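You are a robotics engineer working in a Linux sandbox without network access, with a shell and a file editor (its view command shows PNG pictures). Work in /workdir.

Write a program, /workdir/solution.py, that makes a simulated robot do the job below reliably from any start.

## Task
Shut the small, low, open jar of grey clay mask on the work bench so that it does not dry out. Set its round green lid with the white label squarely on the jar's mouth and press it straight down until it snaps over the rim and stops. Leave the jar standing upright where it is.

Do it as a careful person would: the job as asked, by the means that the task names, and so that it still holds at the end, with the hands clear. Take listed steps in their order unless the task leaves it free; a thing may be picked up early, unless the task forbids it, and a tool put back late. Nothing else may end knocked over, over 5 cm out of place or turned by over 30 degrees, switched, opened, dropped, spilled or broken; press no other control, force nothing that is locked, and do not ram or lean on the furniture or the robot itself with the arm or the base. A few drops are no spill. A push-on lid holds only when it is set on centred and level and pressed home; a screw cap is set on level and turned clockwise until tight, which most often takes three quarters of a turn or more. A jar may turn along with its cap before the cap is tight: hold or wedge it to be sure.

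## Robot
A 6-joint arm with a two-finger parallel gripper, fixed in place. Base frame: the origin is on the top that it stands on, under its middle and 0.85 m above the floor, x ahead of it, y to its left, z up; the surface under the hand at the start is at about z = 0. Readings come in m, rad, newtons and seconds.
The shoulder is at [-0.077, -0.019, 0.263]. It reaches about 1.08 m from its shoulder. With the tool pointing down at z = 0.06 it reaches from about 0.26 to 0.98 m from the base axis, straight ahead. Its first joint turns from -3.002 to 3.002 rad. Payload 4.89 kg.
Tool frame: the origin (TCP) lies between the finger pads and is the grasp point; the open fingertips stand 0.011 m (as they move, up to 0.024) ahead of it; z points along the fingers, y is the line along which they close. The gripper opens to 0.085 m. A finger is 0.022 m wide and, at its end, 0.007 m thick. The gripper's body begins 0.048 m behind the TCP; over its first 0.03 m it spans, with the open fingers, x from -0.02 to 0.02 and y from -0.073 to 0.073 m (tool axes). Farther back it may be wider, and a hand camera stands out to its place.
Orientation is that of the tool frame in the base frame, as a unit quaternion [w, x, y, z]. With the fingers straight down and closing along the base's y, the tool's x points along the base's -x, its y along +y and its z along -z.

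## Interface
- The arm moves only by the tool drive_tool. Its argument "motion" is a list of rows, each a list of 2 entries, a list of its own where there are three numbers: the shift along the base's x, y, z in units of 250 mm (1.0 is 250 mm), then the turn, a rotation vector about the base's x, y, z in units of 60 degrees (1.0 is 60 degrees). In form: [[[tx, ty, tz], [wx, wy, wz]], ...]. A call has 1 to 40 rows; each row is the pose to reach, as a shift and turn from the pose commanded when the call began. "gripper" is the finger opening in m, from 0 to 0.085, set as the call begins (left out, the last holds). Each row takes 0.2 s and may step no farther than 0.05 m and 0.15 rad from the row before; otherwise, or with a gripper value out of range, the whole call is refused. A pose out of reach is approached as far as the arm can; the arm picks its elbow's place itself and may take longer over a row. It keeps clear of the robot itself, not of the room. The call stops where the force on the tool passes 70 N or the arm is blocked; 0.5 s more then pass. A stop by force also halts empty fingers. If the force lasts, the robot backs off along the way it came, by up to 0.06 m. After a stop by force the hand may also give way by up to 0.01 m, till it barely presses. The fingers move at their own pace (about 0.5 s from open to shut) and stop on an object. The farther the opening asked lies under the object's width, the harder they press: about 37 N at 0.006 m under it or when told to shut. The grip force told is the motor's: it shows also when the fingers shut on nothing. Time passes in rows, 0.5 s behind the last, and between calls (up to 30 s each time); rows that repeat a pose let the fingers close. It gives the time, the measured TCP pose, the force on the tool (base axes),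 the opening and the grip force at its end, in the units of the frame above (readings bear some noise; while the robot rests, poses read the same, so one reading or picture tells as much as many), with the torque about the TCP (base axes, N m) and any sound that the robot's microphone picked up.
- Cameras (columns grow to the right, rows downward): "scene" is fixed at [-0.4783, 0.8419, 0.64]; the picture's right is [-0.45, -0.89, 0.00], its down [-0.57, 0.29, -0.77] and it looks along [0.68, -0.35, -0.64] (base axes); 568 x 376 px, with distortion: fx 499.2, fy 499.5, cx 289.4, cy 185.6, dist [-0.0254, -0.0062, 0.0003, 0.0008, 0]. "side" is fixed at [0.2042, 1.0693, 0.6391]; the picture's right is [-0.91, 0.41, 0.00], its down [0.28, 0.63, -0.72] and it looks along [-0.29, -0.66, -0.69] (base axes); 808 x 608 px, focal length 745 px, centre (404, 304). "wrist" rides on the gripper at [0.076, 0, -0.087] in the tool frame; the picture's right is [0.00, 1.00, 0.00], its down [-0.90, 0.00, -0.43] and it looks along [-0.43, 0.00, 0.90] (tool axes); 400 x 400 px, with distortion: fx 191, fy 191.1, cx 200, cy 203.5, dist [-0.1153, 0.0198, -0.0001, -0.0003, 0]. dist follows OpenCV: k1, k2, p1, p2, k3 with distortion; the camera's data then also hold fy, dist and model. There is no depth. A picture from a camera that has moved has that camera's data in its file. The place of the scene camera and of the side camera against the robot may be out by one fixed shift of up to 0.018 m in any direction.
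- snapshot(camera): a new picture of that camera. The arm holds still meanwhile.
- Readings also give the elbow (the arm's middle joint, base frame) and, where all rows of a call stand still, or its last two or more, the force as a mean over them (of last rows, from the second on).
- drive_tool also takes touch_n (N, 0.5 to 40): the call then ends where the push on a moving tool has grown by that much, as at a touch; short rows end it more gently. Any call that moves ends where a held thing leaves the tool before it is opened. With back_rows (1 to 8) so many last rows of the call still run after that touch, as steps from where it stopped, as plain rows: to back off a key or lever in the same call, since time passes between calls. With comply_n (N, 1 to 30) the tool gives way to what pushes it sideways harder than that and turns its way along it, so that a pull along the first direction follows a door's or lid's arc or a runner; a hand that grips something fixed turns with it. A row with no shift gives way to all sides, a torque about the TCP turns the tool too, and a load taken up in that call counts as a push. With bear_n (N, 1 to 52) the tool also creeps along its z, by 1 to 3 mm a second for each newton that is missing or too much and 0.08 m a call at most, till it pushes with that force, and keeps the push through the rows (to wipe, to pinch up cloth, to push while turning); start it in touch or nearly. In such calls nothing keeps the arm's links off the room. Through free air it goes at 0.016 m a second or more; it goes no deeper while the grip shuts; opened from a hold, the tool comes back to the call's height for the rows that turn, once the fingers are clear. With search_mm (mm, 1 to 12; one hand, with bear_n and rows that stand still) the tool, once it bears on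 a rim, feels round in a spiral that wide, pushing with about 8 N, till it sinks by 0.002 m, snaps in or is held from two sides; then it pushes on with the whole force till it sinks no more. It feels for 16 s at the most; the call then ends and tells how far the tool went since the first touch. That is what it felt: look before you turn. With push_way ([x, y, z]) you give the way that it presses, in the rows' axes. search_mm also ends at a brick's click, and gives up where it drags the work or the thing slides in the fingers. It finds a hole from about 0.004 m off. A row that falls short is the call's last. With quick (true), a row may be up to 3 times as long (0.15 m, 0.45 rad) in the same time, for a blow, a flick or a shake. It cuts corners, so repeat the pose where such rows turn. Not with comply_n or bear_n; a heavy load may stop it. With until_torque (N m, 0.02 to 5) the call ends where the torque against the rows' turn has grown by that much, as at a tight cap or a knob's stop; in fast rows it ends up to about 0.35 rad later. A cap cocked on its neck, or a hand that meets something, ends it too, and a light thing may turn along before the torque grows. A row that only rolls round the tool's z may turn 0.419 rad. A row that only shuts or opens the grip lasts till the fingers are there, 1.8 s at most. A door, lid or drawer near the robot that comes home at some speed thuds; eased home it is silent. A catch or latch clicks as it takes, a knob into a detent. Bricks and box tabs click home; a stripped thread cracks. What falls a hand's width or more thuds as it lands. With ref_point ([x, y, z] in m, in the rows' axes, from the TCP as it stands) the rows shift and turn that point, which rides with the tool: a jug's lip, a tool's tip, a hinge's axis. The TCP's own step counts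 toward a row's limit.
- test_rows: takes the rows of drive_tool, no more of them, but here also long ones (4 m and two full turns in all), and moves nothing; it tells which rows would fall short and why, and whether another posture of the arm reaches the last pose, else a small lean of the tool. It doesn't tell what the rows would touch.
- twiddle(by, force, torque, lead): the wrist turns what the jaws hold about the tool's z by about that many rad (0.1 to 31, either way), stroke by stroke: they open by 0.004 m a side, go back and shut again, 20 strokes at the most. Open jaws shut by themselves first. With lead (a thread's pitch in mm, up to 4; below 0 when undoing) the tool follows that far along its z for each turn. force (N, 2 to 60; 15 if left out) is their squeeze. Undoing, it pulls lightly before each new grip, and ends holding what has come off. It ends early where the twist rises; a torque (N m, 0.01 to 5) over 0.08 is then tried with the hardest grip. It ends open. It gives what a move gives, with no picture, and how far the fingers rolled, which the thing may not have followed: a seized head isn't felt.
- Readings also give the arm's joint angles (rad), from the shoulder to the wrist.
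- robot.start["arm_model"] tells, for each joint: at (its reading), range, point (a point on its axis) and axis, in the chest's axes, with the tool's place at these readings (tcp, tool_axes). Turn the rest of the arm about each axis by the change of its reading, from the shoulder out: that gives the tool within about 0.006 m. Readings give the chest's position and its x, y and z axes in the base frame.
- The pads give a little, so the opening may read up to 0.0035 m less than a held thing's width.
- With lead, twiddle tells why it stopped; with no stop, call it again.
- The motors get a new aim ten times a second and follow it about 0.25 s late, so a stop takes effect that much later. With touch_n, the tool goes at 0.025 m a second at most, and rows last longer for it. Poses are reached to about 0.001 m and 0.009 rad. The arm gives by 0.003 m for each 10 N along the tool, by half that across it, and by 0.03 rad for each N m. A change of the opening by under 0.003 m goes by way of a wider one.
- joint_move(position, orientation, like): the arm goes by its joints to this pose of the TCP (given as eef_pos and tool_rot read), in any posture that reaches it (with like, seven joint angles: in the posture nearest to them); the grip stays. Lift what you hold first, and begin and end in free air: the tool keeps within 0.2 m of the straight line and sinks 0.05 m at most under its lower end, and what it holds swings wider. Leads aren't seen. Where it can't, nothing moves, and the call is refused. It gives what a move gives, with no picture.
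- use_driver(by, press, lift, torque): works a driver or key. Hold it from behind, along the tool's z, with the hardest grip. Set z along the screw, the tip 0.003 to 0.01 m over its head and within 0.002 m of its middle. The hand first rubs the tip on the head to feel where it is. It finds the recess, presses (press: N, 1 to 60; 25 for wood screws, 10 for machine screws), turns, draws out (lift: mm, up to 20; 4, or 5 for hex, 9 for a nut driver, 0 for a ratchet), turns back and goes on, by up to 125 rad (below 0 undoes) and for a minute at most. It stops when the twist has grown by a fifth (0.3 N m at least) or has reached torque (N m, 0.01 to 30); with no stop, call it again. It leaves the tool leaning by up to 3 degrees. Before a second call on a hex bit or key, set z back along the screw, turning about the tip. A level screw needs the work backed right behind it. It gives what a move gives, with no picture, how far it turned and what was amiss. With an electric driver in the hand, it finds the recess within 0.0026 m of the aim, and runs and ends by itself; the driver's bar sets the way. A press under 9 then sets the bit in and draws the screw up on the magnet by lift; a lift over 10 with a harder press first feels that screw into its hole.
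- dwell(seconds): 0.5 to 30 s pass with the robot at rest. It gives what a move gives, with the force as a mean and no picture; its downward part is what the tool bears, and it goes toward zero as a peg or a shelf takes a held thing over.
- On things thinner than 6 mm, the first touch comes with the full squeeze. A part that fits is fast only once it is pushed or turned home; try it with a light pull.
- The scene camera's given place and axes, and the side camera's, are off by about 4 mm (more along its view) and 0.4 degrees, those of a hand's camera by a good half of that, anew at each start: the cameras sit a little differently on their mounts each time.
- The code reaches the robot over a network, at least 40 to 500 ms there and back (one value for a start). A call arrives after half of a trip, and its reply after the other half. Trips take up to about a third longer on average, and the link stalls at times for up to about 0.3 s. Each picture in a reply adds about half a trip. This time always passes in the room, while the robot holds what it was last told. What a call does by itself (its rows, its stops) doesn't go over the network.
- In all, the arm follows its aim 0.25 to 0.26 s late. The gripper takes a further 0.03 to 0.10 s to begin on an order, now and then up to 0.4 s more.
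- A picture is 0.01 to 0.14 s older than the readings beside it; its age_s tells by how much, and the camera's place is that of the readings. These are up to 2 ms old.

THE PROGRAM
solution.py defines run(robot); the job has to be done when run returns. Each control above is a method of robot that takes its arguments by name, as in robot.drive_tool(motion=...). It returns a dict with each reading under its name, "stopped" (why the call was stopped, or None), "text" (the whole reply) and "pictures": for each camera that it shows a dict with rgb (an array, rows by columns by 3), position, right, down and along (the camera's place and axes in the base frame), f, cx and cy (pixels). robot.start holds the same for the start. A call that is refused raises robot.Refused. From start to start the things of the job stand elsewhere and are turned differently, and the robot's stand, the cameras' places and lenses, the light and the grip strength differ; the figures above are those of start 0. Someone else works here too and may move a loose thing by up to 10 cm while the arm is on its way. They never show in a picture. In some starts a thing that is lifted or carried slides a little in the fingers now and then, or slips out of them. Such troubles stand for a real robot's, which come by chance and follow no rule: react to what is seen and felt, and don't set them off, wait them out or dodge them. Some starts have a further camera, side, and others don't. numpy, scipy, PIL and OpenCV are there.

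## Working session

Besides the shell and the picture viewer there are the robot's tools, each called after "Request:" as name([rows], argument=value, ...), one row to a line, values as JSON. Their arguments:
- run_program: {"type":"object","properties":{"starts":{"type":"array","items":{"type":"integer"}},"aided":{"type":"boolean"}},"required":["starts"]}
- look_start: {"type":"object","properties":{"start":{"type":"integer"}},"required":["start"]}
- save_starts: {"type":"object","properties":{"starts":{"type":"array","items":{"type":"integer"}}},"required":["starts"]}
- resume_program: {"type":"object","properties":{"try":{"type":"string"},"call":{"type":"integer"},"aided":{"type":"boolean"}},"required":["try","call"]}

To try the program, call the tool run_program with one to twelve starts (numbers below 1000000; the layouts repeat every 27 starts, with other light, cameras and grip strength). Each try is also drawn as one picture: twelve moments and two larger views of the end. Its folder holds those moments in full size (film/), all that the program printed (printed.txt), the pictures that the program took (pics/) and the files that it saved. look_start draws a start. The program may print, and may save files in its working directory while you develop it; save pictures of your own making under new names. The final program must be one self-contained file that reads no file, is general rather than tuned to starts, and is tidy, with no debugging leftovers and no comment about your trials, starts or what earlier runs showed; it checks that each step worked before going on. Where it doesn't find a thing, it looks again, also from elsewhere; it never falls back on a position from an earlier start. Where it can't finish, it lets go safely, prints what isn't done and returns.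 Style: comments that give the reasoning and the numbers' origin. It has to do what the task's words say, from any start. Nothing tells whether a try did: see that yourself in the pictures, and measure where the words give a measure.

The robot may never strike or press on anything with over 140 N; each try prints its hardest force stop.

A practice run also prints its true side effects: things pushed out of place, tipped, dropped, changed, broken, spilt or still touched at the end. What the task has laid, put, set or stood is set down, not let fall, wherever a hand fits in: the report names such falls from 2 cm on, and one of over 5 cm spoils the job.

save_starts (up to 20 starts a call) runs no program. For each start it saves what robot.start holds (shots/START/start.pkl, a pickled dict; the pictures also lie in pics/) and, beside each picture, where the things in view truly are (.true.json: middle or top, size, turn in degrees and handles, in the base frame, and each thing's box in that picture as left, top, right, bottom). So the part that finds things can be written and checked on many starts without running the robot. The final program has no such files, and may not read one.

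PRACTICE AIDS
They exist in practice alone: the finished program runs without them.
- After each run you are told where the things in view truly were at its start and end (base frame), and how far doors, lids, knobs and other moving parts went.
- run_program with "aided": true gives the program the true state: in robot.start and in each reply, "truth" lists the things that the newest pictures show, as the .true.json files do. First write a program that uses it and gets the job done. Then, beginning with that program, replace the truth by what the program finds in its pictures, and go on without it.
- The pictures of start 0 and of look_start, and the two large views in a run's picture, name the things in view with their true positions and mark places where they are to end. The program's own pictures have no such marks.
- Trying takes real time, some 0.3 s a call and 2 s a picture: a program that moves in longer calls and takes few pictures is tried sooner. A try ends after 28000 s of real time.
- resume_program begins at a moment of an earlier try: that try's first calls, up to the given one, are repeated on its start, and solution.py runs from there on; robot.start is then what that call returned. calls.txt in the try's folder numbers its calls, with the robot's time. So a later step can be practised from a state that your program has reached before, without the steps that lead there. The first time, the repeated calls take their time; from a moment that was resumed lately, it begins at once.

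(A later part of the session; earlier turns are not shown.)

```bash
cd /workdir; mkdir -p dev; cat > dev/sheet.py <<'E'
import pickle,cv2,numpy as np,sys
def sheet(ims,cols,name,w=None):
    if w: ims=[cv2.resize(i,(w,int(i.shape[0]*w/i.shape[1])),interpolation=cv2.INTER_AREA if w<i.shape[1] else cv2.INTER_CUBIC) for i in ims]
    H=max(i.shape[0] for i in ims);W=max(i.shape[1] for i in ims)
    rows=(len(ims)+cols-1)//cols
    o=np.zeros((rows*H,cols*W,3),np.uint8)
    for k,i in enumerate(ims): o[k//cols*H:k//cols*H+i.shape[0],k%cols*W:k%cols*W+i.shape[1]]=i
    cv2.imwrite(name,o[...,::-1])
if __name__=='__main__':
  for a,b in((0,12),(12,24),(24,36)):
    ims=[]
    for i in range(a,b):
        s=pickle.load(open(f'shots/{i}/start.pkl','rb'))
        im=s['pictures']['scene']['rgb'].copy(); cv2.putText(im,str(i),(5,25),0,0.9,(255,255,0),2); ims.append(im)
    sheet(ims,3,f'dev/scene{a}.png')
E
python3 dev/sheet.py
python3 -c "
import json,glob
for i in range(40):
    d={}
    for f in glob.glob(f'shots/{i}/pics/*.true.json'):
        for t in json.load(open(f))['things']: d[t['name']]=t['centre']
    print(i,d)
"
```

```text
0 {'clay mask jar': [0.04, 0.659, 0.025]}
1 {'clay mask jar': [0.339, 0.807, 0.025], 'measuring jug': [0.29, 0.43, 0.073], 'open refill pouch': [0.25, 0.62, 0.126], 'spray nozzle': [0.24, 0.802, 0.27], 'trigger': [0.24, 0.817, 0.238], 'plastic tumbler': [0.47, 0.57, 0.046], 'spray head': [0.24, 0.85, 0.149], 'bottle brush': [0.175, 0.1, 0.032], 'spray bottle': [0.24, 0.85, 0.119]}
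2 {'clay mask jar': [0.142, 0.624, 0.025], 'measuring jug': [0.29, 0.33, 0.073], 'open refill pouch': [0.25, 0.52, 0.126], 'plastic tumbler': [0.47, 0.47, 0.046], 'vial cap': [0.331, 0.65, 0.054], 'oil vial': [0.331, 0.65, 0.029], 'spray nozzle': [0.24, 0.702, 0.27], 'trigger': [0.24, 0.716, 0.238], 'washing up bowl': [0.4, 0.0, 0.075], 'spray head': [0.24, 0.749, 0.149], 'bottle brush': [0.175, 0.0, 0.032], 'spray bottle': [0.24, 0.75, 0.119]}
3 {'clay mask jar': [0.109, 0.501, 0.025], 'open refill pouch': [0.25, 0.57, 0.126], 'spray nozzle': [0.24, 0.752, 0.27], 'measuring jug': [0.29, 0.38, 0.073]}
4 {'clay mask jar': [-0.009, 0.555, 0.025], 'lid': [0.02, 0.87, 0.005]}
5 {'clay mask jar': [0.048, 0.501, 0.025], 'spray nozzle': [0.24, 0.752, 0.27], 'open refill pouch': [0.25, 0.57, 0.126], 'trigger': [0.24, 0.766, 0.238], 'spray head': [0.24, 0.799, 0.149], 'spray bottle': [0.24, 0.8, 0.119], 'lid': [0.02, 0.82, 0.005], 'measuring jug': [0.29, 0.38, 0.073], 'vial cap': [0.369, 0.7, 0.054], 'oil vial': [0.369, 0.7, 0.029], 'middle bench drawer': [0.072, 0.63, -0.138], 'plastic tumbler': [0.47, 0.52, 0.046]}
6 {'clay mask jar': [0.118, 0.579, 0.025]}
7 {'clay mask jar': [0.752, 0.051, 0.025], 'open refill pouch': [0.37, -0.25, 0.126], 'spray nozzle': [0.552, -0.24, 0.27], 'trigger': [0.567, -0.24, 0.238], 'spray head': [0.6, -0.24, 0.149], 'measuring jug': [0.18, -0.29, 0.073], 'plastic tumbler': [0.32, -0.47, 0.046], 'spray bottle': [0.6, -0.24, 0.119], 'vial cap': [0.586, -0.42, 0.054], 'oil vial': [0.586, -0.42, 0.029]}
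8 {'clay mask jar': [0.128, 0.467, 0.025], 'spray nozzle': [0.24, 0.752, 0.27], 'trigger': [0.24, 0.766, 0.238], 'spray head': [0.24, 0.799, 0.149], 'lid': [0.02, 0.82, 0.005], 'open refill pouch': [0.25, 0.57, 0.126], 'spray bottle': [0.24, 0.8, 0.119]}
9 {'clay mask jar': [0.371, 0.641, 0.025], 'spray nozzle': [0.24, 0.702, 0.27], 'trigger': [0.24, 0.716, 0.238], 'spray head': [0.24, 0.749, 0.149], 'lid': [0.02, 0.77, 0.005], 'spray bottle': [0.24, 0.75, 0.119], 'open refill pouch': [0.25, 0.52, 0.126]}
10 {'clay mask jar': [0.379, 0.522, 0.025], 'measuring jug': [0.29, 0.33, 0.073], 'washing up bowl': [0.4, 0.0, 0.075], 'bottle brush': [0.175, 0.0, 0.032], 'open refill pouch': [0.25, 0.52, 0.126], 'plastic tumbler': [0.47, 0.47, 0.046]}
11 {'clay mask jar': [0.107, 0.713, 0.025], 'open refill pouch': [0.25, 0.57, 0.126]}
12 {'clay mask jar': [0.159, 0.637, 0.025], 'measuring jug': [0.29, 0.43, 0.073], 'open refill pouch': [0.25, 0.62, 0.126], 'washing up bowl': [0.4, 0.1, 0.075], 'plastic tumbler': [0.47, 0.57, 0.046], 'bottle brush': [0.175, 0.1, 0.032], 'vial cap': [0.42, 0.689, 0.054], 'mouthwash bottle': [0.52, 0.64, 0.599], 'oil vial': [0.42, 0.689, 0.029]}
13 {'clay mask jar': [0.115, 0.48, 0.025], 'spray nozzle': [0.24, 0.752, 0.27], 'open refill pouch': [0.25, 0.57, 0.126], 'trigger': [0.24, 0.766, 0.238], 'lid': [0.02, 0.82, 0.005], 'spray head': [0.24, 0.799, 0.149]}
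14 {'clay mask jar': [0.103, 0.564, 0.025], 'measuring jug': [0.29, 0.43, 0.073], 'open refill pouch': [0.25, 0.62, 0.126], 'plastic tumbler': [0.47, 0.57, 0.046], 'spray nozzle': [0.24, 0.802, 0.27], 'vial cap': [0.314, 0.75, 0.054], 'trigger': [0.24, 0.817, 0.238], 'oil vial': [0.314, 0.75, 0.029], 'spray head': [0.24, 0.85, 0.149], 'washing up bowl': [0.4, 0.1, 0.075], 'spray bottle': [0.24, 0.85, 0.119], 'bottle brush': [0.175, 0.1, 0.032]}
15 {'clay mask jar': [-0.013, 0.726, 0.025], 'open refill pouch': [0.25, 0.57, 0.126], 'measuring jug': [0.29, 0.38, 0.073], 'plastic tumbler': [0.47, 0.52, 0.046], 'spray nozzle': [0.24, 0.752, 0.27], 'trigger': [0.24, 0.766, 0.238], 'spray head': [0.24, 0.799, 0.149], 'vial cap': [0.42, 0.751, 0.054], 'spray bottle': [0.24, 0.8, 0.119], 'oil vial': [0.42, 0.751, 0.029]}
16 {'clay mask jar': [0.039, 0.467, 0.025], 'spray nozzle': [0.24, 0.702, 0.27], 'trigger': [0.24, 0.716, 0.238], 'open refill pouch': [0.25, 0.52, 0.126], 'spray head': [0.24, 0.749, 0.149], 'spray bottle': [0.24, 0.75, 0.119], 'vial cap': [0.361, 0.65, 0.054], 'measuring jug': [0.29, 0.33, 0.073], 'oil vial': [0.361, 0.65, 0.029], 'lid': [0.02, 0.77, 0.005], 'plastic tumbler': [0.47, 0.47, 0.046], 'middle bench drawer': [0.072, 0.58, -0.138]}
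17 {'clay mask jar': [0.148, 0.836, 0.025], 'spray nozzle': [0.24, 0.702, 0.27], 'trigger': [0.24, 0.716, 0.238], 'lid': [0.02, 0.77, 0.005], 'spray head': [0.24, 0.749, 0.149], 'open refill pouch': [0.25, 0.52, 0.126], 'spray bottle': [0.24, 0.75, 0.119], 'middle bench drawer': [0.072, 0.58, -0.138]}
18 {'clay mask jar': [0.048, 0.581, 0.025], 'spray nozzle': [0.24, 0.752, 0.27], 'trigger': [0.24, 0.766, 0.238], 'open refill pouch': [0.25, 0.57, 0.126], 'spray head': [0.24, 0.799, 0.149], 'spray bottle': [0.24, 0.8, 0.119], 'measuring jug': [0.29, 0.38, 0.073], 'lid': [0.02, 0.82, 0.005]}
19 {'clay mask jar': [0.064, 0.526, 0.025]}
20 {'clay mask jar': [-0.008, 0.447, 0.025], 'measuring jug': [0.29, 0.33, 0.073], 'open refill pouch': [0.25, 0.52, 0.126], 'plastic tumbler': [0.47, 0.47, 0.046], 'spray nozzle': [0.24, 0.702, 0.27], 'vial cap': [0.387, 0.65, 0.054], 'trigger': [0.24, 0.717, 0.238], 'washing up bowl': [0.4, 0.0, 0.075], 'oil vial': [0.387, 0.65, 0.029], 'spray head': [0.24, 0.75, 0.149], 'bottle brush': [0.175, 0.0, 0.032]}
21 {'clay mask jar': [0.07, 0.614, 0.025], 'spray nozzle': [0.24, 0.702, 0.27], 'trigger': [0.24, 0.716, 0.238], 'spray head': [0.24, 0.749, 0.149], 'open refill pouch': [0.25, 0.52, 0.126], 'spray bottle': [0.24, 0.75, 0.119], 'lid': [0.02, 0.77, 0.005], 'measuring jug': [0.29, 0.33, 0.073], 'middle bench drawer': [0.072, 0.58, -0.138]}
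22 {'clay mask jar': [0.009, 0.608, 0.025], 'open refill pouch': [0.25, 0.57, 0.126], 'measuring jug': [0.29, 0.38, 0.073], 'spray nozzle': [0.24, 0.752, 0.27], 'trigger': [0.24, 0.766, 0.238], 'spray head': [0.24, 0.799, 0.149], 'middle bench drawer': [0.072, 0.63, -0.138], 'bottle brush': [0.175, 0.05, 0.032], 'spray bottle': [0.24, 0.8, 0.119]}
23 {'clay mask jar': [0.144, 0.68, 0.025], 'lid': [0.02, 0.77, 0.005]}
24 {'clay mask jar': [0.099, 0.456, 0.025], 'measuring jug': [0.29, 0.38, 0.073], 'open refill pouch': [0.25, 0.57, 0.126], 'plastic tumbler': [0.47, 0.52, 0.046], 'washing up bowl': [0.4, 0.05, 0.075], 'bottle brush': [0.175, 0.05, 0.032], 'vial cap': [0.387, 0.7, 0.054], 'spray nozzle': [0.24, 0.752, 0.27], 'oil vial': [0.387, 0.7, 0.029], 'trigger': [0.24, 0.766, 0.238], 'spray head': [0.24, 0.799, 0.149]}
25 {'clay mask jar': [0.062, 0.594, 0.025], 'measuring jug': [0.29, 0.33, 0.073], 'open refill pouch': [0.25, 0.52, 0.126], 'plastic tumbler': [0.47, 0.47, 0.046], 'washing up bowl': [0.4, 0.0, 0.075], 'bottle brush': [0.175, 0.0, 0.032], 'spray nozzle': [0.24, 0.702, 0.27], 'trigger': [0.24, 0.716, 0.238], 'vial cap': [0.512, 0.65, 0.054], 'oil vial': [0.512, 0.65, 0.029]}
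26 {'clay mask jar': [0.158, 0.588, 0.025], 'lid': [0.02, 0.82, 0.005], 'spray nozzle': [0.24, 0.752, 0.27], 'trigger': [0.24, 0.766, 0.238], 'spray head': [0.24, 0.799, 0.149], 'open refill pouch': [0.25, 0.57, 0.126], 'spray bottle': [0.24, 0.8, 0.119], 'middle bench drawer': [0.072, 0.63, -0.138]}
27 {'clay mask jar': [0.04, 0.659, 0.025], 'open refill pouch': [0.25, 0.57, 0.126], 'measuring jug': [0.29, 0.38, 0.073], 'spray nozzle': [0.24, 0.752, 0.27], 'trigger': [0.24, 0.766, 0.238], 'spray head': [0.24, 0.799, 0.149], 'plastic tumbler': [0.47, 0.52, 0.046], 'spray bottle': [0.24, 0.8, 0.119], 'vial cap': [0.42, 0.746, 0.054], 'oil vial': [0.42, 0.746, 0.029]}
28 {'clay mask jar': [0.339, 0.807, 0.025], 'open refill pouch': [0.25, 0.62, 0.126], 'measuring jug': [0.29, 0.43, 0.073], 'spray nozzle': [0.24, 0.802, 0.27], 'trigger': [0.24, 0.816, 0.238], 'spray head': [0.24, 0.849, 0.149], 'spray bottle': [0.24, 0.85, 0.119], 'plastic tumbler': [0.47, 0.57, 0.046]}
29 {'clay mask jar': [0.142, 0.624, 0.025]}
30 {'clay mask jar': [0.109, 0.501, 0.025]}
31 {'clay mask jar': [-0.009, 0.555, 0.025], 'measuring jug': [0.29, 0.43, 0.073], 'open refill pouch': [0.25, 0.62, 0.126], 'spray nozzle': [0.24, 0.802, 0.27], 'bottle brush': [0.175, 0.1, 0.032], 'trigger': [0.24, 0.816, 0.238], 'spray head': [0.24, 0.849, 0.149]}
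32 {'clay mask jar': [0.048, 0.501, 0.025]}
33 {'clay mask jar': [0.118, 0.579, 0.025], 'open refill pouch': [0.25, 0.57, 0.126], 'measuring jug': [0.29, 0.38, 0.073], 'spray nozzle': [0.24, 0.752, 0.27], 'trigger': [0.24, 0.766, 0.238], 'spray head': [0.24, 0.799, 0.149]}
34 {'clay mask jar': [0.752, 0.051, 0.025], 'lid': [0.62, -0.02, 0.005], 'spray nozzle': [0.552, -0.24, 0.27], 'spray head': [0.6, -0.24, 0.149], 'trigger': [0.567, -0.24, 0.238], 'spray bottle': [0.6, -0.24, 0.119]}
35 {'clay mask jar': [0.128, 0.467, 0.025], 'open refill pouch': [0.25, 0.57, 0.126], 'measuring jug': [0.29, 0.38, 0.073], 'spray nozzle': [0.24, 0.752, 0.27]}
36 {'clay mask jar': [0.371, 0.641, 0.025], 'lid': [0.02, 0.77, 0.005], 'spray nozzle': [0.24, 0.702, 0.27], 'trigger': [0.24, 0.716, 0.238], 'spray head': [0.24, 0.749, 0.149]}
37 {'clay mask jar': [0.379, 0.522, 0.025], 'measuring jug': [0.29, 0.33, 0.073], 'washing up bowl': [0.4, 0.0, 0.075], 'bottle brush': [0.175, 0.0, 0.032], 'open refill pouch': [0.25, 0.52, 0.126], 'plastic tumbler': [0.47, 0.47, 0.046]}
38 {'clay mask jar': [0.107, 0.713, 0.025]}
39 {'clay mask jar': [0.159, 0.637, 0.025], 'open refill pouch': [0.25, 0.62, 0.126], 'spray nozzle': [0.24, 0.802, 0.27], 'trigger': [0.24, 0.816, 0.238], 'measuring jug': [0.29, 0.43, 0.073], 'spray head': [0.24, 0.849, 0.149], 'spray bottle': [0.24, 0.85, 0.119], 'lid': [0.02, 0.87, 0.005]}
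```

View /workdir/dev/scene0.png

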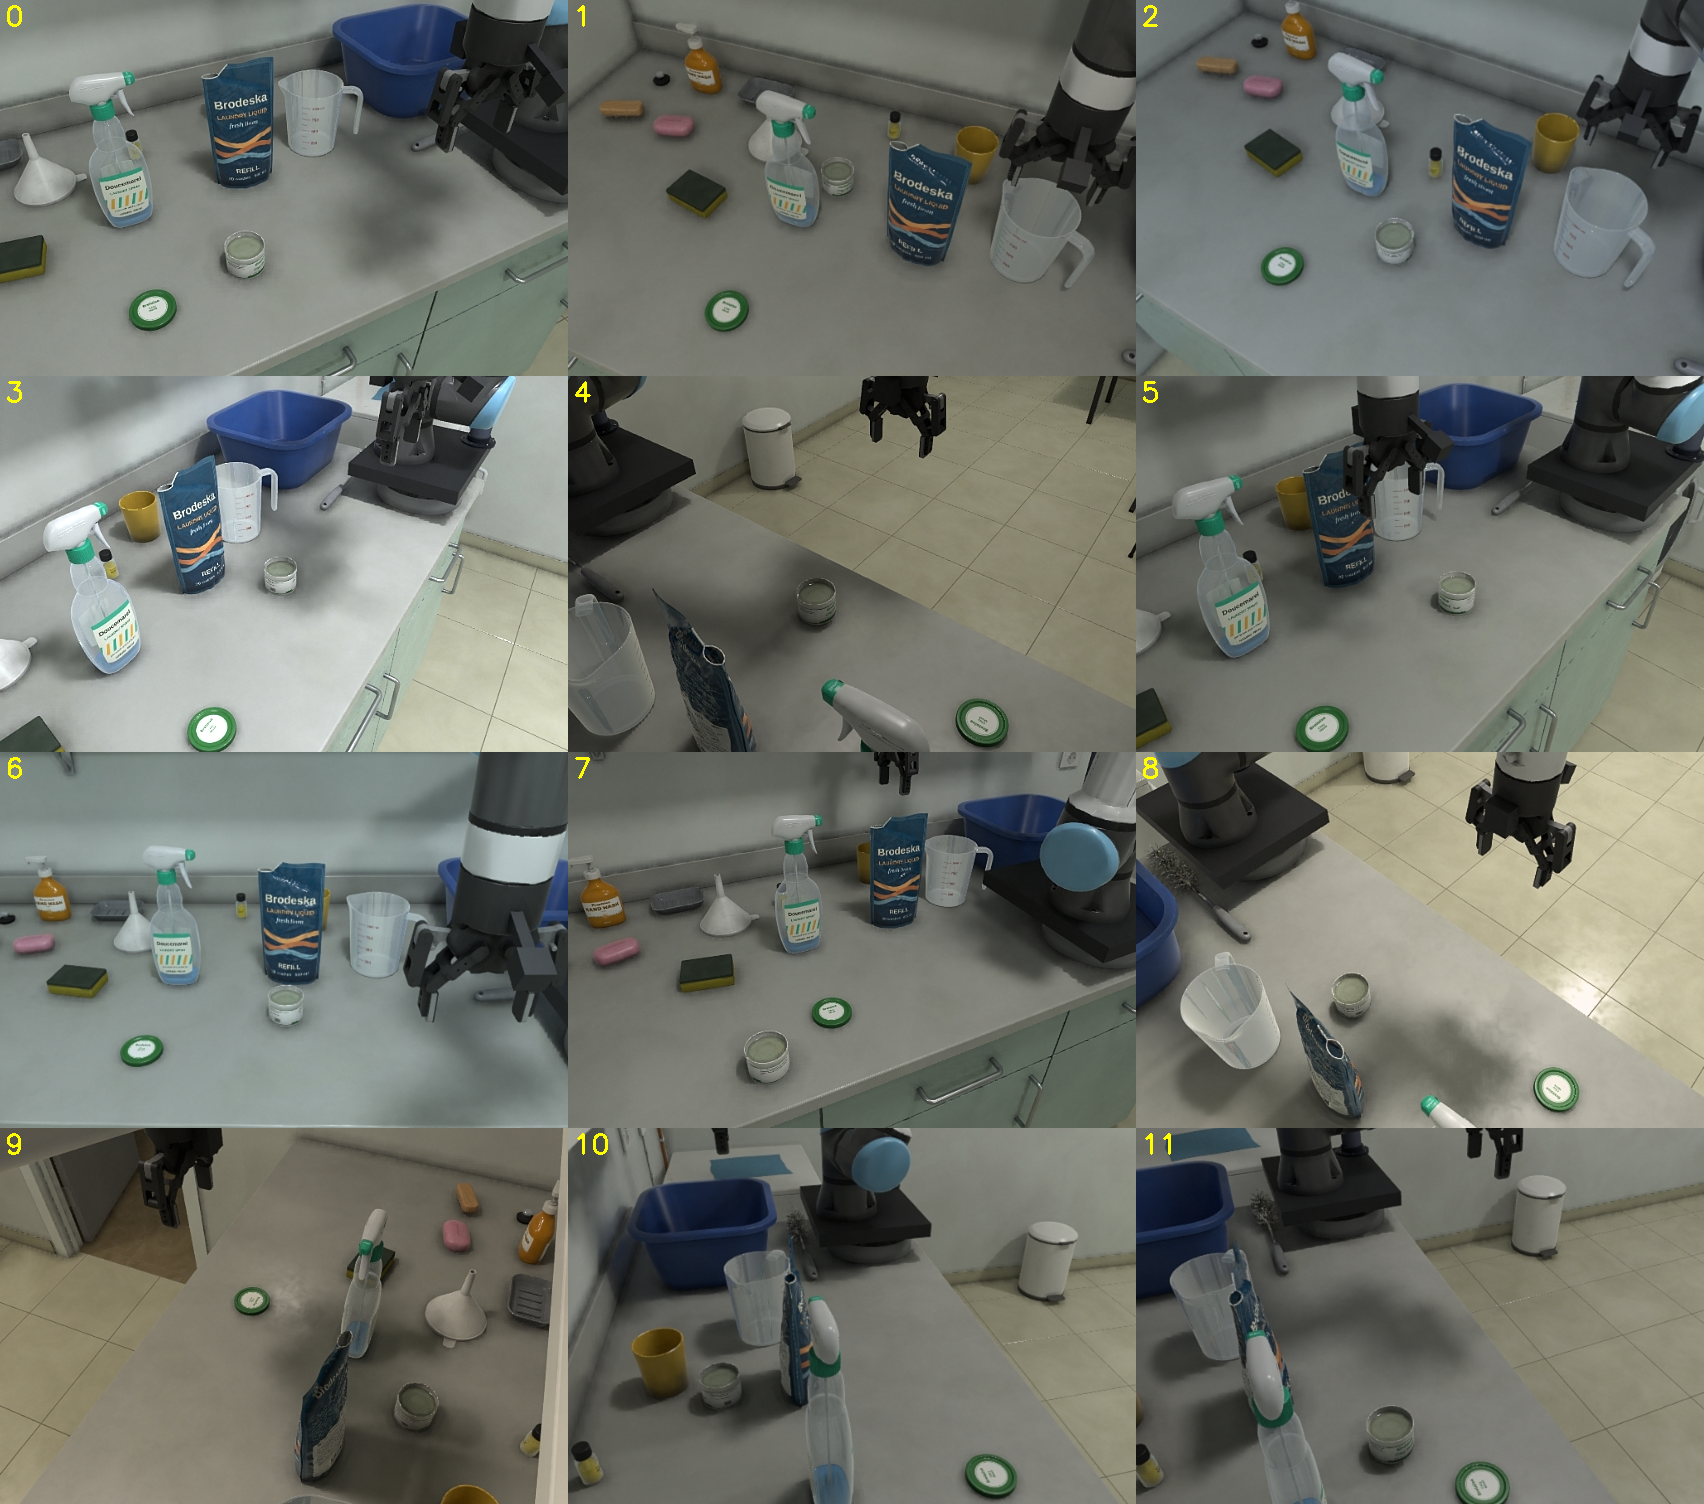

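View /workdir/dev/scene12.png

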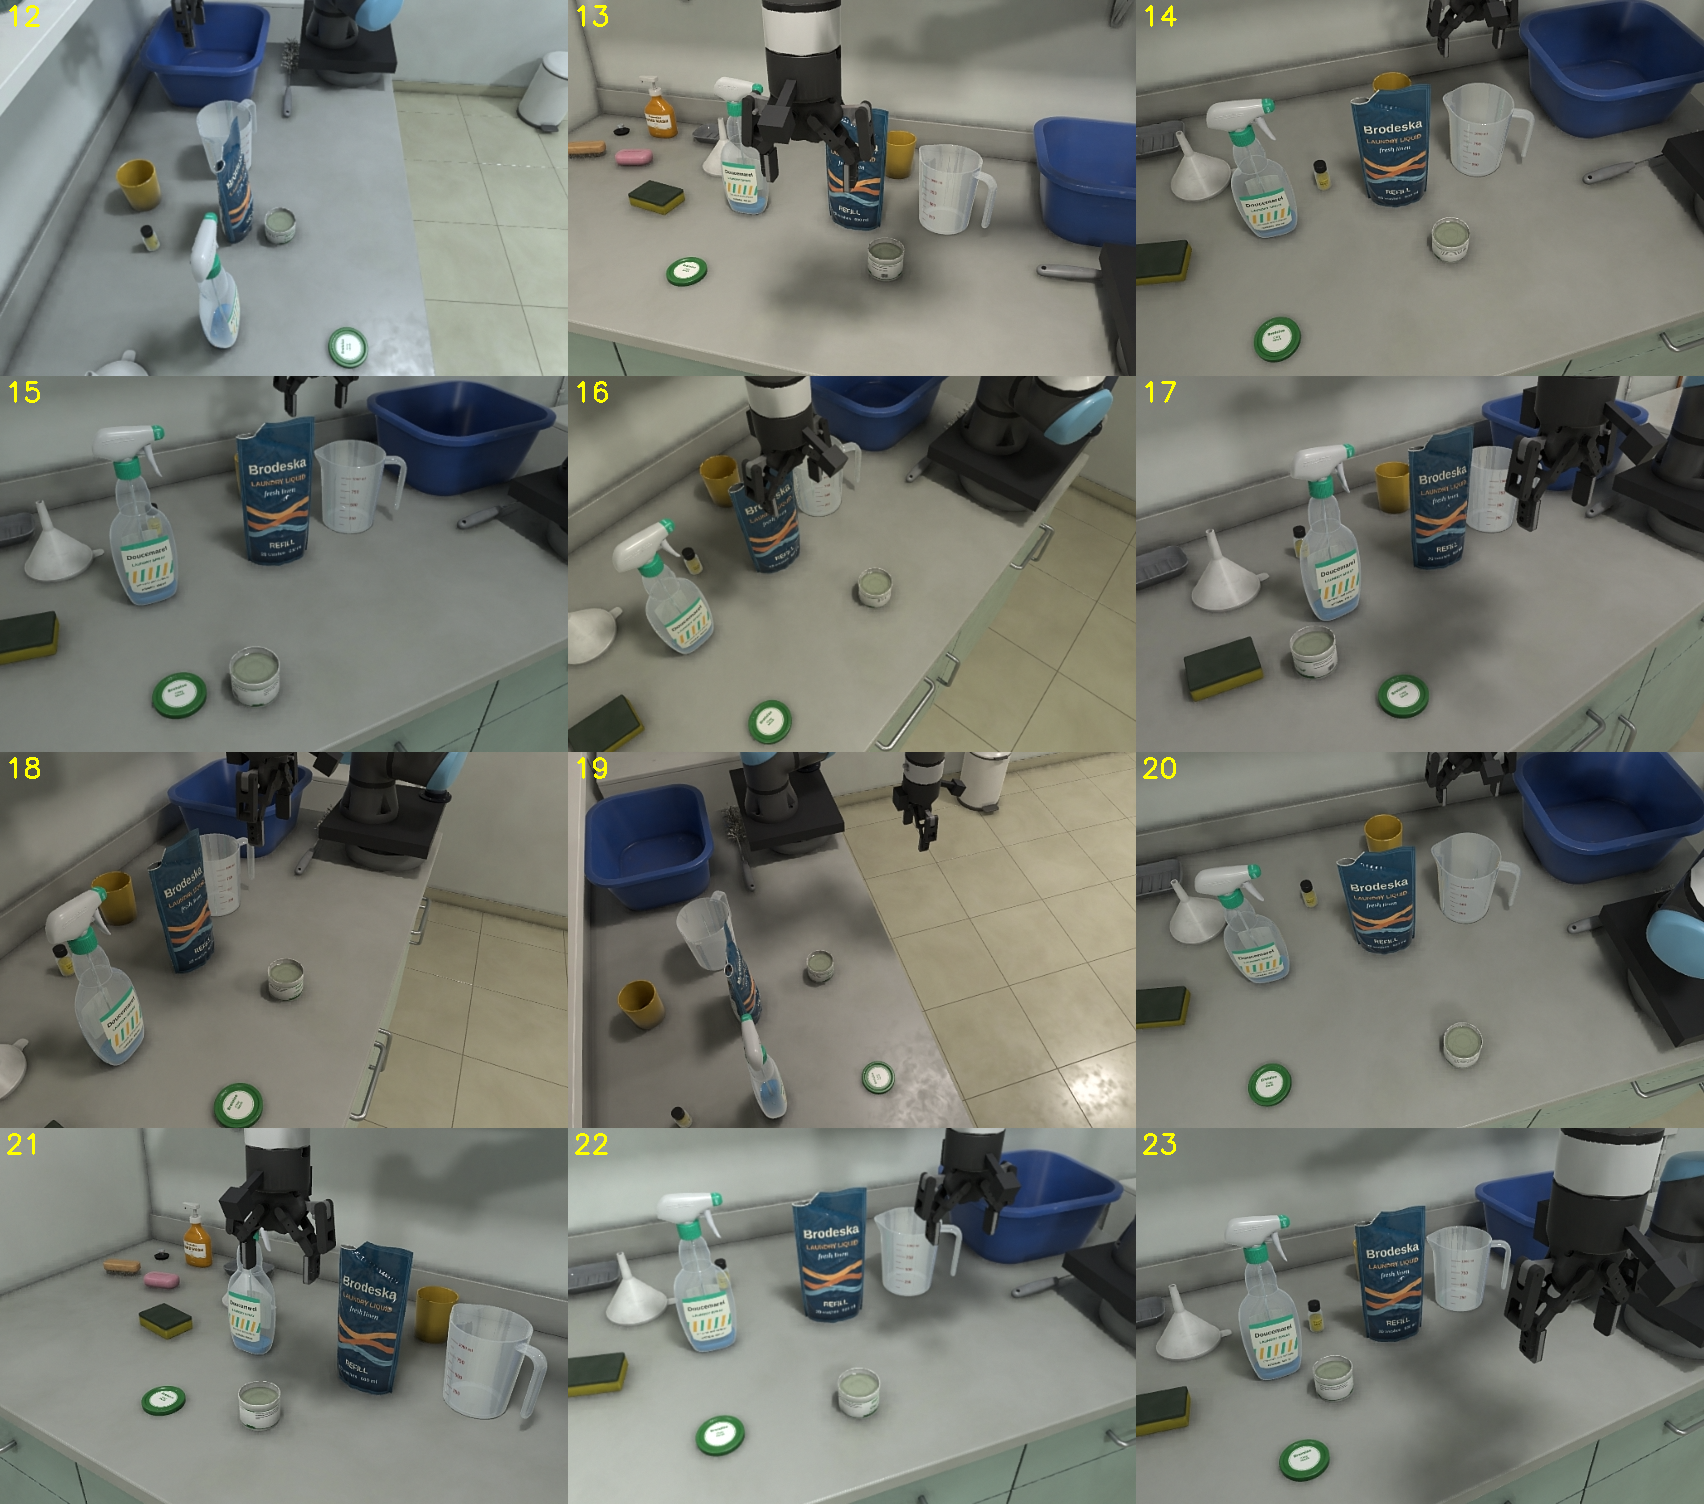

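```bash
cd /workdir; python3 -c "
import json,glob,pickle
for i in (1,12,5):
    d={}
    for f in glob.glob(f'shots/{i}/pics/*.true.json'):
        for t in json.load(open(f))['things']: d[t['name']]=t
    for k,v in d.items(): v.pop('box',0); print(i,v)
for i in range(40):
    s=pickle.load(open(f'shots/{i}/start.pkl','rb'))
    print(i,s['chest position'],s['chest axes'][0],s['joint angles'],s['pictures']['scene']['position'],s['pictures']['side']['position'])
"
python3 - <<'E'
import sys; sys.path.insert(0,'dev')
from sheet import *
ims=[]
for i in (1,2,5,9,10,12,14,17,21,7,34,28):
    s=pickle.load(open(f'shots/{i}/start.pkl','rb'))
    im=s['pictures']['wrist']['rgb'].copy(); cv2.putText(im,str(i),(5,25),0,0.9,(255,255,0),2); ims.append(im)
sheet(ims,4,'dev/w.png')
E
```

```text
1 {'name': 'clay mask jar', 'centre': [0.339, 0.807, 0.025], 'size': [0.064, 0.064, 0.049], 'yaw': -21.0, 'tilt': 0, 'foot_top_z': [0.0, 0.049]}
1 {'name': 'measuring jug', 'centre': [0.29, 0.43, 0.073], 'size': [0.173, 0.12, 0.145], 'yaw': -120.0, 'tilt': 0, 'foot_top_z': [0.0, 0.145], 'handles': [[0.25, 0.36, 0.08]]}
1 {'name': 'open refill pouch', 'centre': [0.25, 0.62, 0.126], 'size': [0.126, 0.056, 0.251], 'yaw': 82.0, 'tilt': 0, 'foot_top_z': [0.0, 0.251]}
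1 {'name': 'spray nozzle', 'centre': [0.24, 0.802, 0.27], 'handles': [[0.24, 0.801, 0.27]], 'moves': 'turns', 'axis': [0.0, -1.0, 0.0], 'pivot': [0.24, 0.809, 0.27], 'now': 90.0, 'shut_open': [0.0, 90.0]}
1 {'name': 'trigger', 'centre': [0.24, 0.817, 0.238], 'handles': [[0.24, 0.81, 0.222]], 'moves': 'turns', 'axis': [1.0, 0.0, 0.0], 'pivot': [0.24, 0.82, 0.262], 'now': -0.0, 'shut_open': [0.0, 19.0]}
1 {'name': 'plastic tumbler', 'centre': [0.47, 0.57, 0.046], 'size': [0.08, 0.078, 0.092], 'yaw': -90.0, 'tilt': 0, 'foot_top_z': [0.0, 0.092]}
1 {'name': 'spray head', 'centre': [0.24, 0.85, 0.149], 'size': [0.081, 0.034, 0.275], 'yaw': -90.0, 'tilt': 0, 'foot_top_z': [0.012, 0.287]}
1 {'name': 'bottle brush', 'centre': [0.175, 0.1, 0.032], 'size': [0.328, 0.058, 0.065], 'yaw': -88.0, 'tilt': 0, 'foot_top_z': [0.0, 0.065], 'handles': [[0.174, 0.212, 0.013]]}
1 {'name': 'spray bottle', 'centre': [0.24, 0.85, 0.119], 'size': [0.095, 0.053, 0.238], 'yaw': -90.0, 'tilt': 0, 'foot_top_z': [0.0, 0.238]}
12 {'name': 'clay mask jar', 'centre': [0.159, 0.637, 0.025], 'size': [0.064, 0.064, 0.049], 'yaw': -111.0, 'tilt': 0, 'foot_top_z': [0.0, 0.049]}
12 {'name': 'measuring jug', 'centre': [0.29, 0.43, 0.073], 'size': [0.173, 0.12, 0.145], 'yaw': -120.0, 'tilt': 0, 'foot_top_z': [0.0, 0.145], 'handles': [[0.25, 0.36, 0.08]]}
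12 {'name': 'open refill pouch', 'centre': [0.25, 0.62, 0.126], 'size': [0.126, 0.056, 0.251], 'yaw': 82.0, 'tilt': 0, 'foot_top_z': [0.0, 0.251]}
12 {'name': 'washing up bowl', 'centre': [0.4, 0.1, 0.075], 'size': [0.36, 0.32, 0.15], 'yaw': -90.0, 'tilt': 0, 'foot_top_z': [0.0, 0.15]}
12 {'name': 'plastic tumbler', 'centre': [0.47, 0.57, 0.046], 'size': [0.08, 0.078, 0.092], 'yaw': -90.0, 'tilt': 0, 'foot_top_z': [0.0, 0.092]}
12 {'name': 'bottle brush', 'centre': [0.175, 0.1, 0.032], 'size': [0.328, 0.058, 0.065], 'yaw': -88.0, 'tilt': 0, 'foot_top_z': [0.0, 0.065], 'handles': [[0.174, 0.212, 0.013]]}
12 {'name': 'vial cap', 'centre': [0.42, 0.689, 0.054], 'size': [0.022, 0.022, 0.016], 'yaw': -90.0, 'tilt': 0, 'foot_top_z': [0.046, 0.062]}
12 {'name': 'mouthwash bottle', 'centre': [0.52, 0.64, 0.599], 'size': [0.076, 0.076, 0.213], 'yaw': -89.0, 'tilt': 0, 'foot_top_z': [0.492, 0.705]}
12 {'name': 'oil vial', 'centre': [0.42, 0.689, 0.029], 'size': [0.027, 0.027, 0.058], 'yaw': -90.0, 'tilt': 0, 'foot_top_z': [0.0, 0.058]}
5 {'name': 'clay mask jar', 'centre': [0.048, 0.501, 0.025], 'size': [0.064, 0.064, 0.049], 'yaw': -177.0, 'tilt': 0, 'foot_top_z': [0.0, 0.049]}
5 {'name': 'spray nozzle', 'centre': [0.24, 0.752, 0.27], 'handles': [[0.24, 0.751, 0.27]], 'moves': 'turns', 'axis': [0.0, -1.0, 0.0], 'pivot': [0.24, 0.759, 0.27], 'now': 90.0, 'shut_open': [0.0, 90.0]}
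5 {'name': 'open refill pouch', 'centre': [0.25, 0.57, 0.126], 'size': [0.126, 0.056, 0.251], 'yaw': 82.0, 'tilt': 0, 'foot_top_z': [0.0, 0.251]}
5 {'name': 'trigger', 'centre': [0.24, 0.766, 0.238], 'handles': [[0.24, 0.76, 0.222]], 'moves': 'turns', 'axis': [1.0, 0.0, 0.0], 'pivot': [0.24, 0.77, 0.262], 'now': -0.0, 'shut_open': [0.0, 19.0]}
5 {'name': 'spray head', 'centre': [0.24, 0.799, 0.149], 'size': [0.081, 0.034, 0.275], 'yaw': -90.0, 'tilt': 0, 'foot_top_z': [0.012, 0.287]}
5 {'name': 'spray bottle', 'centre': [0.24, 0.8, 0.119], 'size': [0.095, 0.053, 0.238], 'yaw': -90.0, 'tilt': 0, 'foot_top_z': [0.0, 0.238]}
5 {'name': 'lid', 'centre': [0.02, 0.82, 0.005], 'size': [0.072, 0.072, 0.01], 'yaw': -90.0, 'tilt': 0, 'foot_top_z': [0.0, 0.01]}
5 {'name': 'measuring jug', 'centre': [0.29, 0.38, 0.073], 'size': [0.173, 0.12, 0.145], 'yaw': -120.0, 'tilt': 0, 'foot_top_z': [0.0, 0.145], 'handles': [[0.25, 0.31, 0.08]]}
5 {'name': 'vial cap', 'centre': [0.369, 0.7, 0.054], 'size': [0.022, 0.022, 0.016], 'yaw': -90.0, 'tilt': 0, 'foot_top_z': [0.046, 0.062]}
5 {'name': 'oil vial', 'centre': [0.369, 0.7, 0.029], 'size': [0.027, 0.027, 0.058], 'yaw': -90.0, 'tilt': 0, 'foot_top_z': [0.0, 0.058]}
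5 {'name': 'middle bench drawer', 'centre': [0.072, 0.63, -0.138], 'handles': [[-0.144, 0.63, -0.11]], 'moves': 'slides', 'axis': [-1.0, 0.0, 0.0], 'now': 0.0, 'shut_open': [0.0, 0.34]}
5 {'name': 'plastic tumbler', 'centre': [0.47, 0.52, 0.046], 'size': [0.08, 0.078, 0.092], 'yaw': -90.0, 'tilt': 0, 'foot_top_z': [0.0, 0.092]}
0 [0.0001, -0.0001, 0.263] [1.0, -0.0002, 0.0] [1.709, -0.052, 0.0, 2.014, 1.96, 1.569, 1.707] [-0.4783  0.8419  0.64  ] [0.2042 1.0693 0.6391]
1 [0.0001, 0.0, 0.263] [1.0, 0.0, 0.0] [0.967, 0.01, 0.0, 1.995, 2.005, 1.571, 0.967] [-0.2524  0.531   0.746 ] [0.2174 1.3117 1.0209]
2 [-0.0, -0.0, 0.263] [1.0, -0.0002, 0.0] [0.613, -0.026, 0.0, 2.187, 2.161, 1.571, 0.613] [-0.2445  0.345   0.7301] [0.0904 1.1232 0.6059]
3 [-0.0, -0.0, 0.2631] [1.0, -0.0002, 0.0] [1.562, -0.066, 0.0, 1.962, 1.897, 1.571, 1.562] [-0.2647  1.0572  0.6122] [-0.5684  0.4518  0.5952]
4 [-0.0, -0.0002, 0.2631] [1.0, 0.0, 0.0] [1.824, 0.421, 0.0, 1.634, 2.054, 1.571, 1.824] [0.4107 0.9529 0.6164] [0.4353 0.2602 0.6171]
5 [-0.0, -0.0001, 0.2628] [1.0, -0.0002, 0.0] [1.3, 0.34, 0.0, 1.707, 2.047, 1.571, 1.3] [-0.3422  1.0191  0.5905] [-0.3889  0.4084  0.7708]
6 [-0.0001, 0.0001, 0.263] [1.0, 0.0, 0.0] [1.901, -0.005, 0.0, 2.037, 2.032, 1.571, 1.901] [-0.6158  0.5559  0.5951] [-0.7026  1.2091  0.7173]
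7 [-0.0001, -0.0001, 0.263] [1.0, 0.0, 0.0] [-1.169, -0.12, 0.0, 2.08, 1.958, 1.571, -1.169] [0.8242 0.5091 0.5544] [0.0899 0.3627 0.5474]
8 [0.0001, -0.0, 0.2628] [1.0, -0.0002, 0.0] [1.559, 0.347, 0.0, 1.522, 1.871, 1.571, 1.559] [0.3654 0.8666 0.7794] [-0.3664  0.321   0.7802]
9 [0.0001, 0.0001, 0.2629] [1.0, -0.0002, 0.0] [1.45, 0.367, 0.0, 1.443, 1.81, 1.571, 1.45] [0.3354 0.1795 0.7425] [0.1741 1.0341 0.7418]
10 [0.0, 0.0001, 0.2631] [1.0, -0.0002, 0.0] [0.222, -0.424, 0.0, 2.185, 1.761, 1.571, 0.222] [0.2992 1.167  0.5698] [-0.6682  1.0423  0.7416]
11 [-0.0001, 0.0002, 0.2629] [1.0, -0.0002, 0.0] [1.702, 0.106, 0.0, 1.852, 1.958, 1.569, 1.7] [0.2258 1.1357 0.5832] [0.4502 0.4452 0.648 ]
12 [0.0, 0.0001, 0.2629] [1.0, -0.0002, 0.0] [0.6, -0.04, 0.0, 1.977, 1.937, 1.571, 0.602] [0.1052 1.1308 0.7535] [-0.3003  0.5639  0.7942]
13 [-0.0, -0.0, 0.263] [1.0, -0.0002, 0.0] [1.614, 0.18, 0.0, 1.738, 1.916, 1.571, 1.614] [-0.5662  0.3662  0.6088] [0.1091 1.1393 0.6066]
14 [-0.0001, 0.0, 0.2629] [1.0, 0.0, 0.0] [0.82, 0.15, 0.0, 1.895, 2.046, 1.571, 0.82] [-0.3583  0.7477  0.7279] [0.096  1.1407 0.7085]
15 [-0.0001, 0.0, 0.2629] [1.0, -0.0002, 0.0] [0.831, 0.173, 0.0, 1.922, 2.094, 1.571, 0.831] [-0.4153  0.8742  0.5427] [-0.2927  0.232   0.5436]
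16 [-0.0002, 0.0001, 0.2629] [1.0, -0.0002, 0.0] [1.18, 0.18, 0.0, 1.805, 1.984, 1.571, 1.18] [-0.2279  0.8584  0.7513] [-0.295   0.1975  0.7521]
17 [0.0, -0.0, 0.2628] [1.0, -0.0002, 0.0] [1.546, 0.34, 0.0, 1.599, 1.939, 1.571, 1.546] [-0.3595  1.0296  0.5665] [0.2082 1.2157 0.5655]
18 [0.0001, 0.0, 0.263] [1.0, -0.0002, 0.0] [1.306, 0.188, 0.0, 1.698, 1.887, 1.571, 1.306] [-0.1686  1.095   0.6102] [-0.5157  0.5772  0.6114]
19 [-0.0001, 0.0001, 0.263] [1.0, 0.0, 0.0] [1.836, 0.044, 0.0, 1.934, 1.977, 1.571, 1.836] [0.1871 1.1856 1.0337] [-0.3813  0.8581  0.7609]
20 [-0.0, 0.0, 0.2629] [1.0, 0.0, 0.0] [0.586, -0.079, 0.0, 2.135, 2.056, 1.571, 0.586] [-0.295   0.5881  0.8133] [0.0423 1.1014 0.6358]
21 [-0.0001, -0.0, 0.263] [1.0, -0.0002, 0.0] [1.321, 0.257, 0.0, 1.763, 2.019, 1.571, 1.321] [-0.4349  0.2485  0.5139] [-0.3264  0.8262  0.6717]
22 [0.0001, -0.0, 0.2631] [1.0, -0.0002, 0.0] [1.241, -0.07, 0.0, 2.185, 2.115, 1.571, 1.241] [-0.4973  0.7978  0.5994] [0.2231 1.1024 0.5987]
23 [0.0001, 0.0001, 0.2631] [1.0, 0.0, 0.0] [1.801, 0.288, 0.0, 1.658, 1.946, 1.571, 1.801] [-0.4904  0.8583  0.5764] [0.3985 0.5607 0.7128]
24 [0.0002, -0.0002, 0.263] [1.0, -0.0002, 0.0] [0.635, -0.033, 0.0, 2.143, 2.11, 1.571, 0.635] [-0.5085  0.4406  0.6021] [-0.5073  1.0406  0.9439]
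25 [0.0, 0.0, 0.263] [1.0, -0.0002, 0.0] [0.513, -0.106, 0.0, 2.239, 2.133, 1.571, 0.515] [-0.1404  0.847   0.7711] [0.4273 1.1607 1.0276]
26 [0.0001, 0.0, 0.2629] [1.0, -0.0002, 0.0] [1.625, 0.391, 0.0, 1.573, 1.963, 1.571, 1.625] [-0.5106  0.3507  0.5417] [0.0491 1.1127 0.6426]
27 [-0.0, 0.0001, 0.263] [1.0, -0.0002, 0.0] [0.937, 0.164, 0.0, 1.857, 2.021, 1.571, 0.937] [-0.4238  0.7696  0.573 ] [-0.1827  1.1668  1.0125]
28 [-0.0, -0.0001, 0.263] [1.0, -0.0002, 0.0] [1.098, 0.108, 0.0, 1.819, 1.927, 1.571, 1.098] [0.3848 1.0431 0.7459] [0.3994 0.3571 0.7473]
29 [-0.0, 0.0, 0.263] [1.0, 0.0, 0.0] [2.026, 0.246, 0.0, 1.866, 2.112, 1.571, 2.026] [0.4742 0.9649 1.0267] [-0.5395  0.8632  0.6306]
30 [0.0001, -0.0, 0.2629] [1.0, -0.0002, 0.0] [1.881, 0.234, 0.0, 1.634, 1.868, 1.571, 1.881] [0.1253 1.0242 0.738 ] [-0.5155  0.9595  0.6015]
31 [-0.0, -0.0001, 0.2632] [1.0, -0.0002, 0.0] [1.166, -0.073, 0.0, 2.135, 2.061, 1.571, 1.166] [-0.5031  0.3034  0.6152] [-0.0286  1.1176  0.6955]
32 [-0.0002, -0.0001, 0.2631] [1.0, 0.0, 0.0] [1.899, 0.077, 0.0, 1.967, 2.044, 1.571, 1.899] [0.1548 1.1575 0.5443] [-0.5294  0.9562  0.6078]
33 [-0.0001, -0.0001, 0.2631] [1.0, -0.0002, 0.0] [1.398, -0.127, 0.0, 1.997, 1.869, 1.571, 1.398] [0.3616 0.1782 0.6951] [0.328  0.9965 0.6945]
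34 [0.0, -0.0001, 0.2631] [1.0, 0.0, 0.0] [0.038, 0.143, 0.0, 1.782, 1.925, 1.571, 0.038] [1.0552 0.0471 0.6825] [0.38   0.5963 0.5628]
35 [0.0, -0.0001, 0.263] [1.0, -0.0002, 0.0] [1.569, -0.066, 0.0, 2.025, 1.958, 1.571, 1.569] [-0.6687  0.7845  0.9817] [0.4037 0.9063 0.729 ]
36 [0.0001, -0.0002, 0.263] [1.0, -0.0002, 0.0] [1.717, 0.262, 0.0, 1.611, 1.873, 1.569, 1.717] [0.0709 1.2105 0.5999] [0.3939 0.0883 0.6728]
37 [-0.0, -0.0, 0.2629] [1.0, -0.0002, 0.0] [0.234, -0.337, 0.0, 2.368, 2.03, 1.569, 0.234] [0.2788 0.9672 0.7756] [-0.3086  1.2585  0.8459]
38 [0.0, 0.0, 0.263] [1.0, 0.0, 0.0] [1.977, 0.042, 0.0, 1.936, 1.977, 1.571, 1.977] [-0.4884  0.6507  0.786 ] [0.2682 1.1781 0.5366]
39 [-0.0, 0.0, 0.263] [1.0, -0.0002, 0.0] [1.339, 0.134, 0.0, 1.805, 1.939, 1.571, 1.339] [0.3673 1.0411 0.6888] [0.4012 0.1491 0.5982]
```

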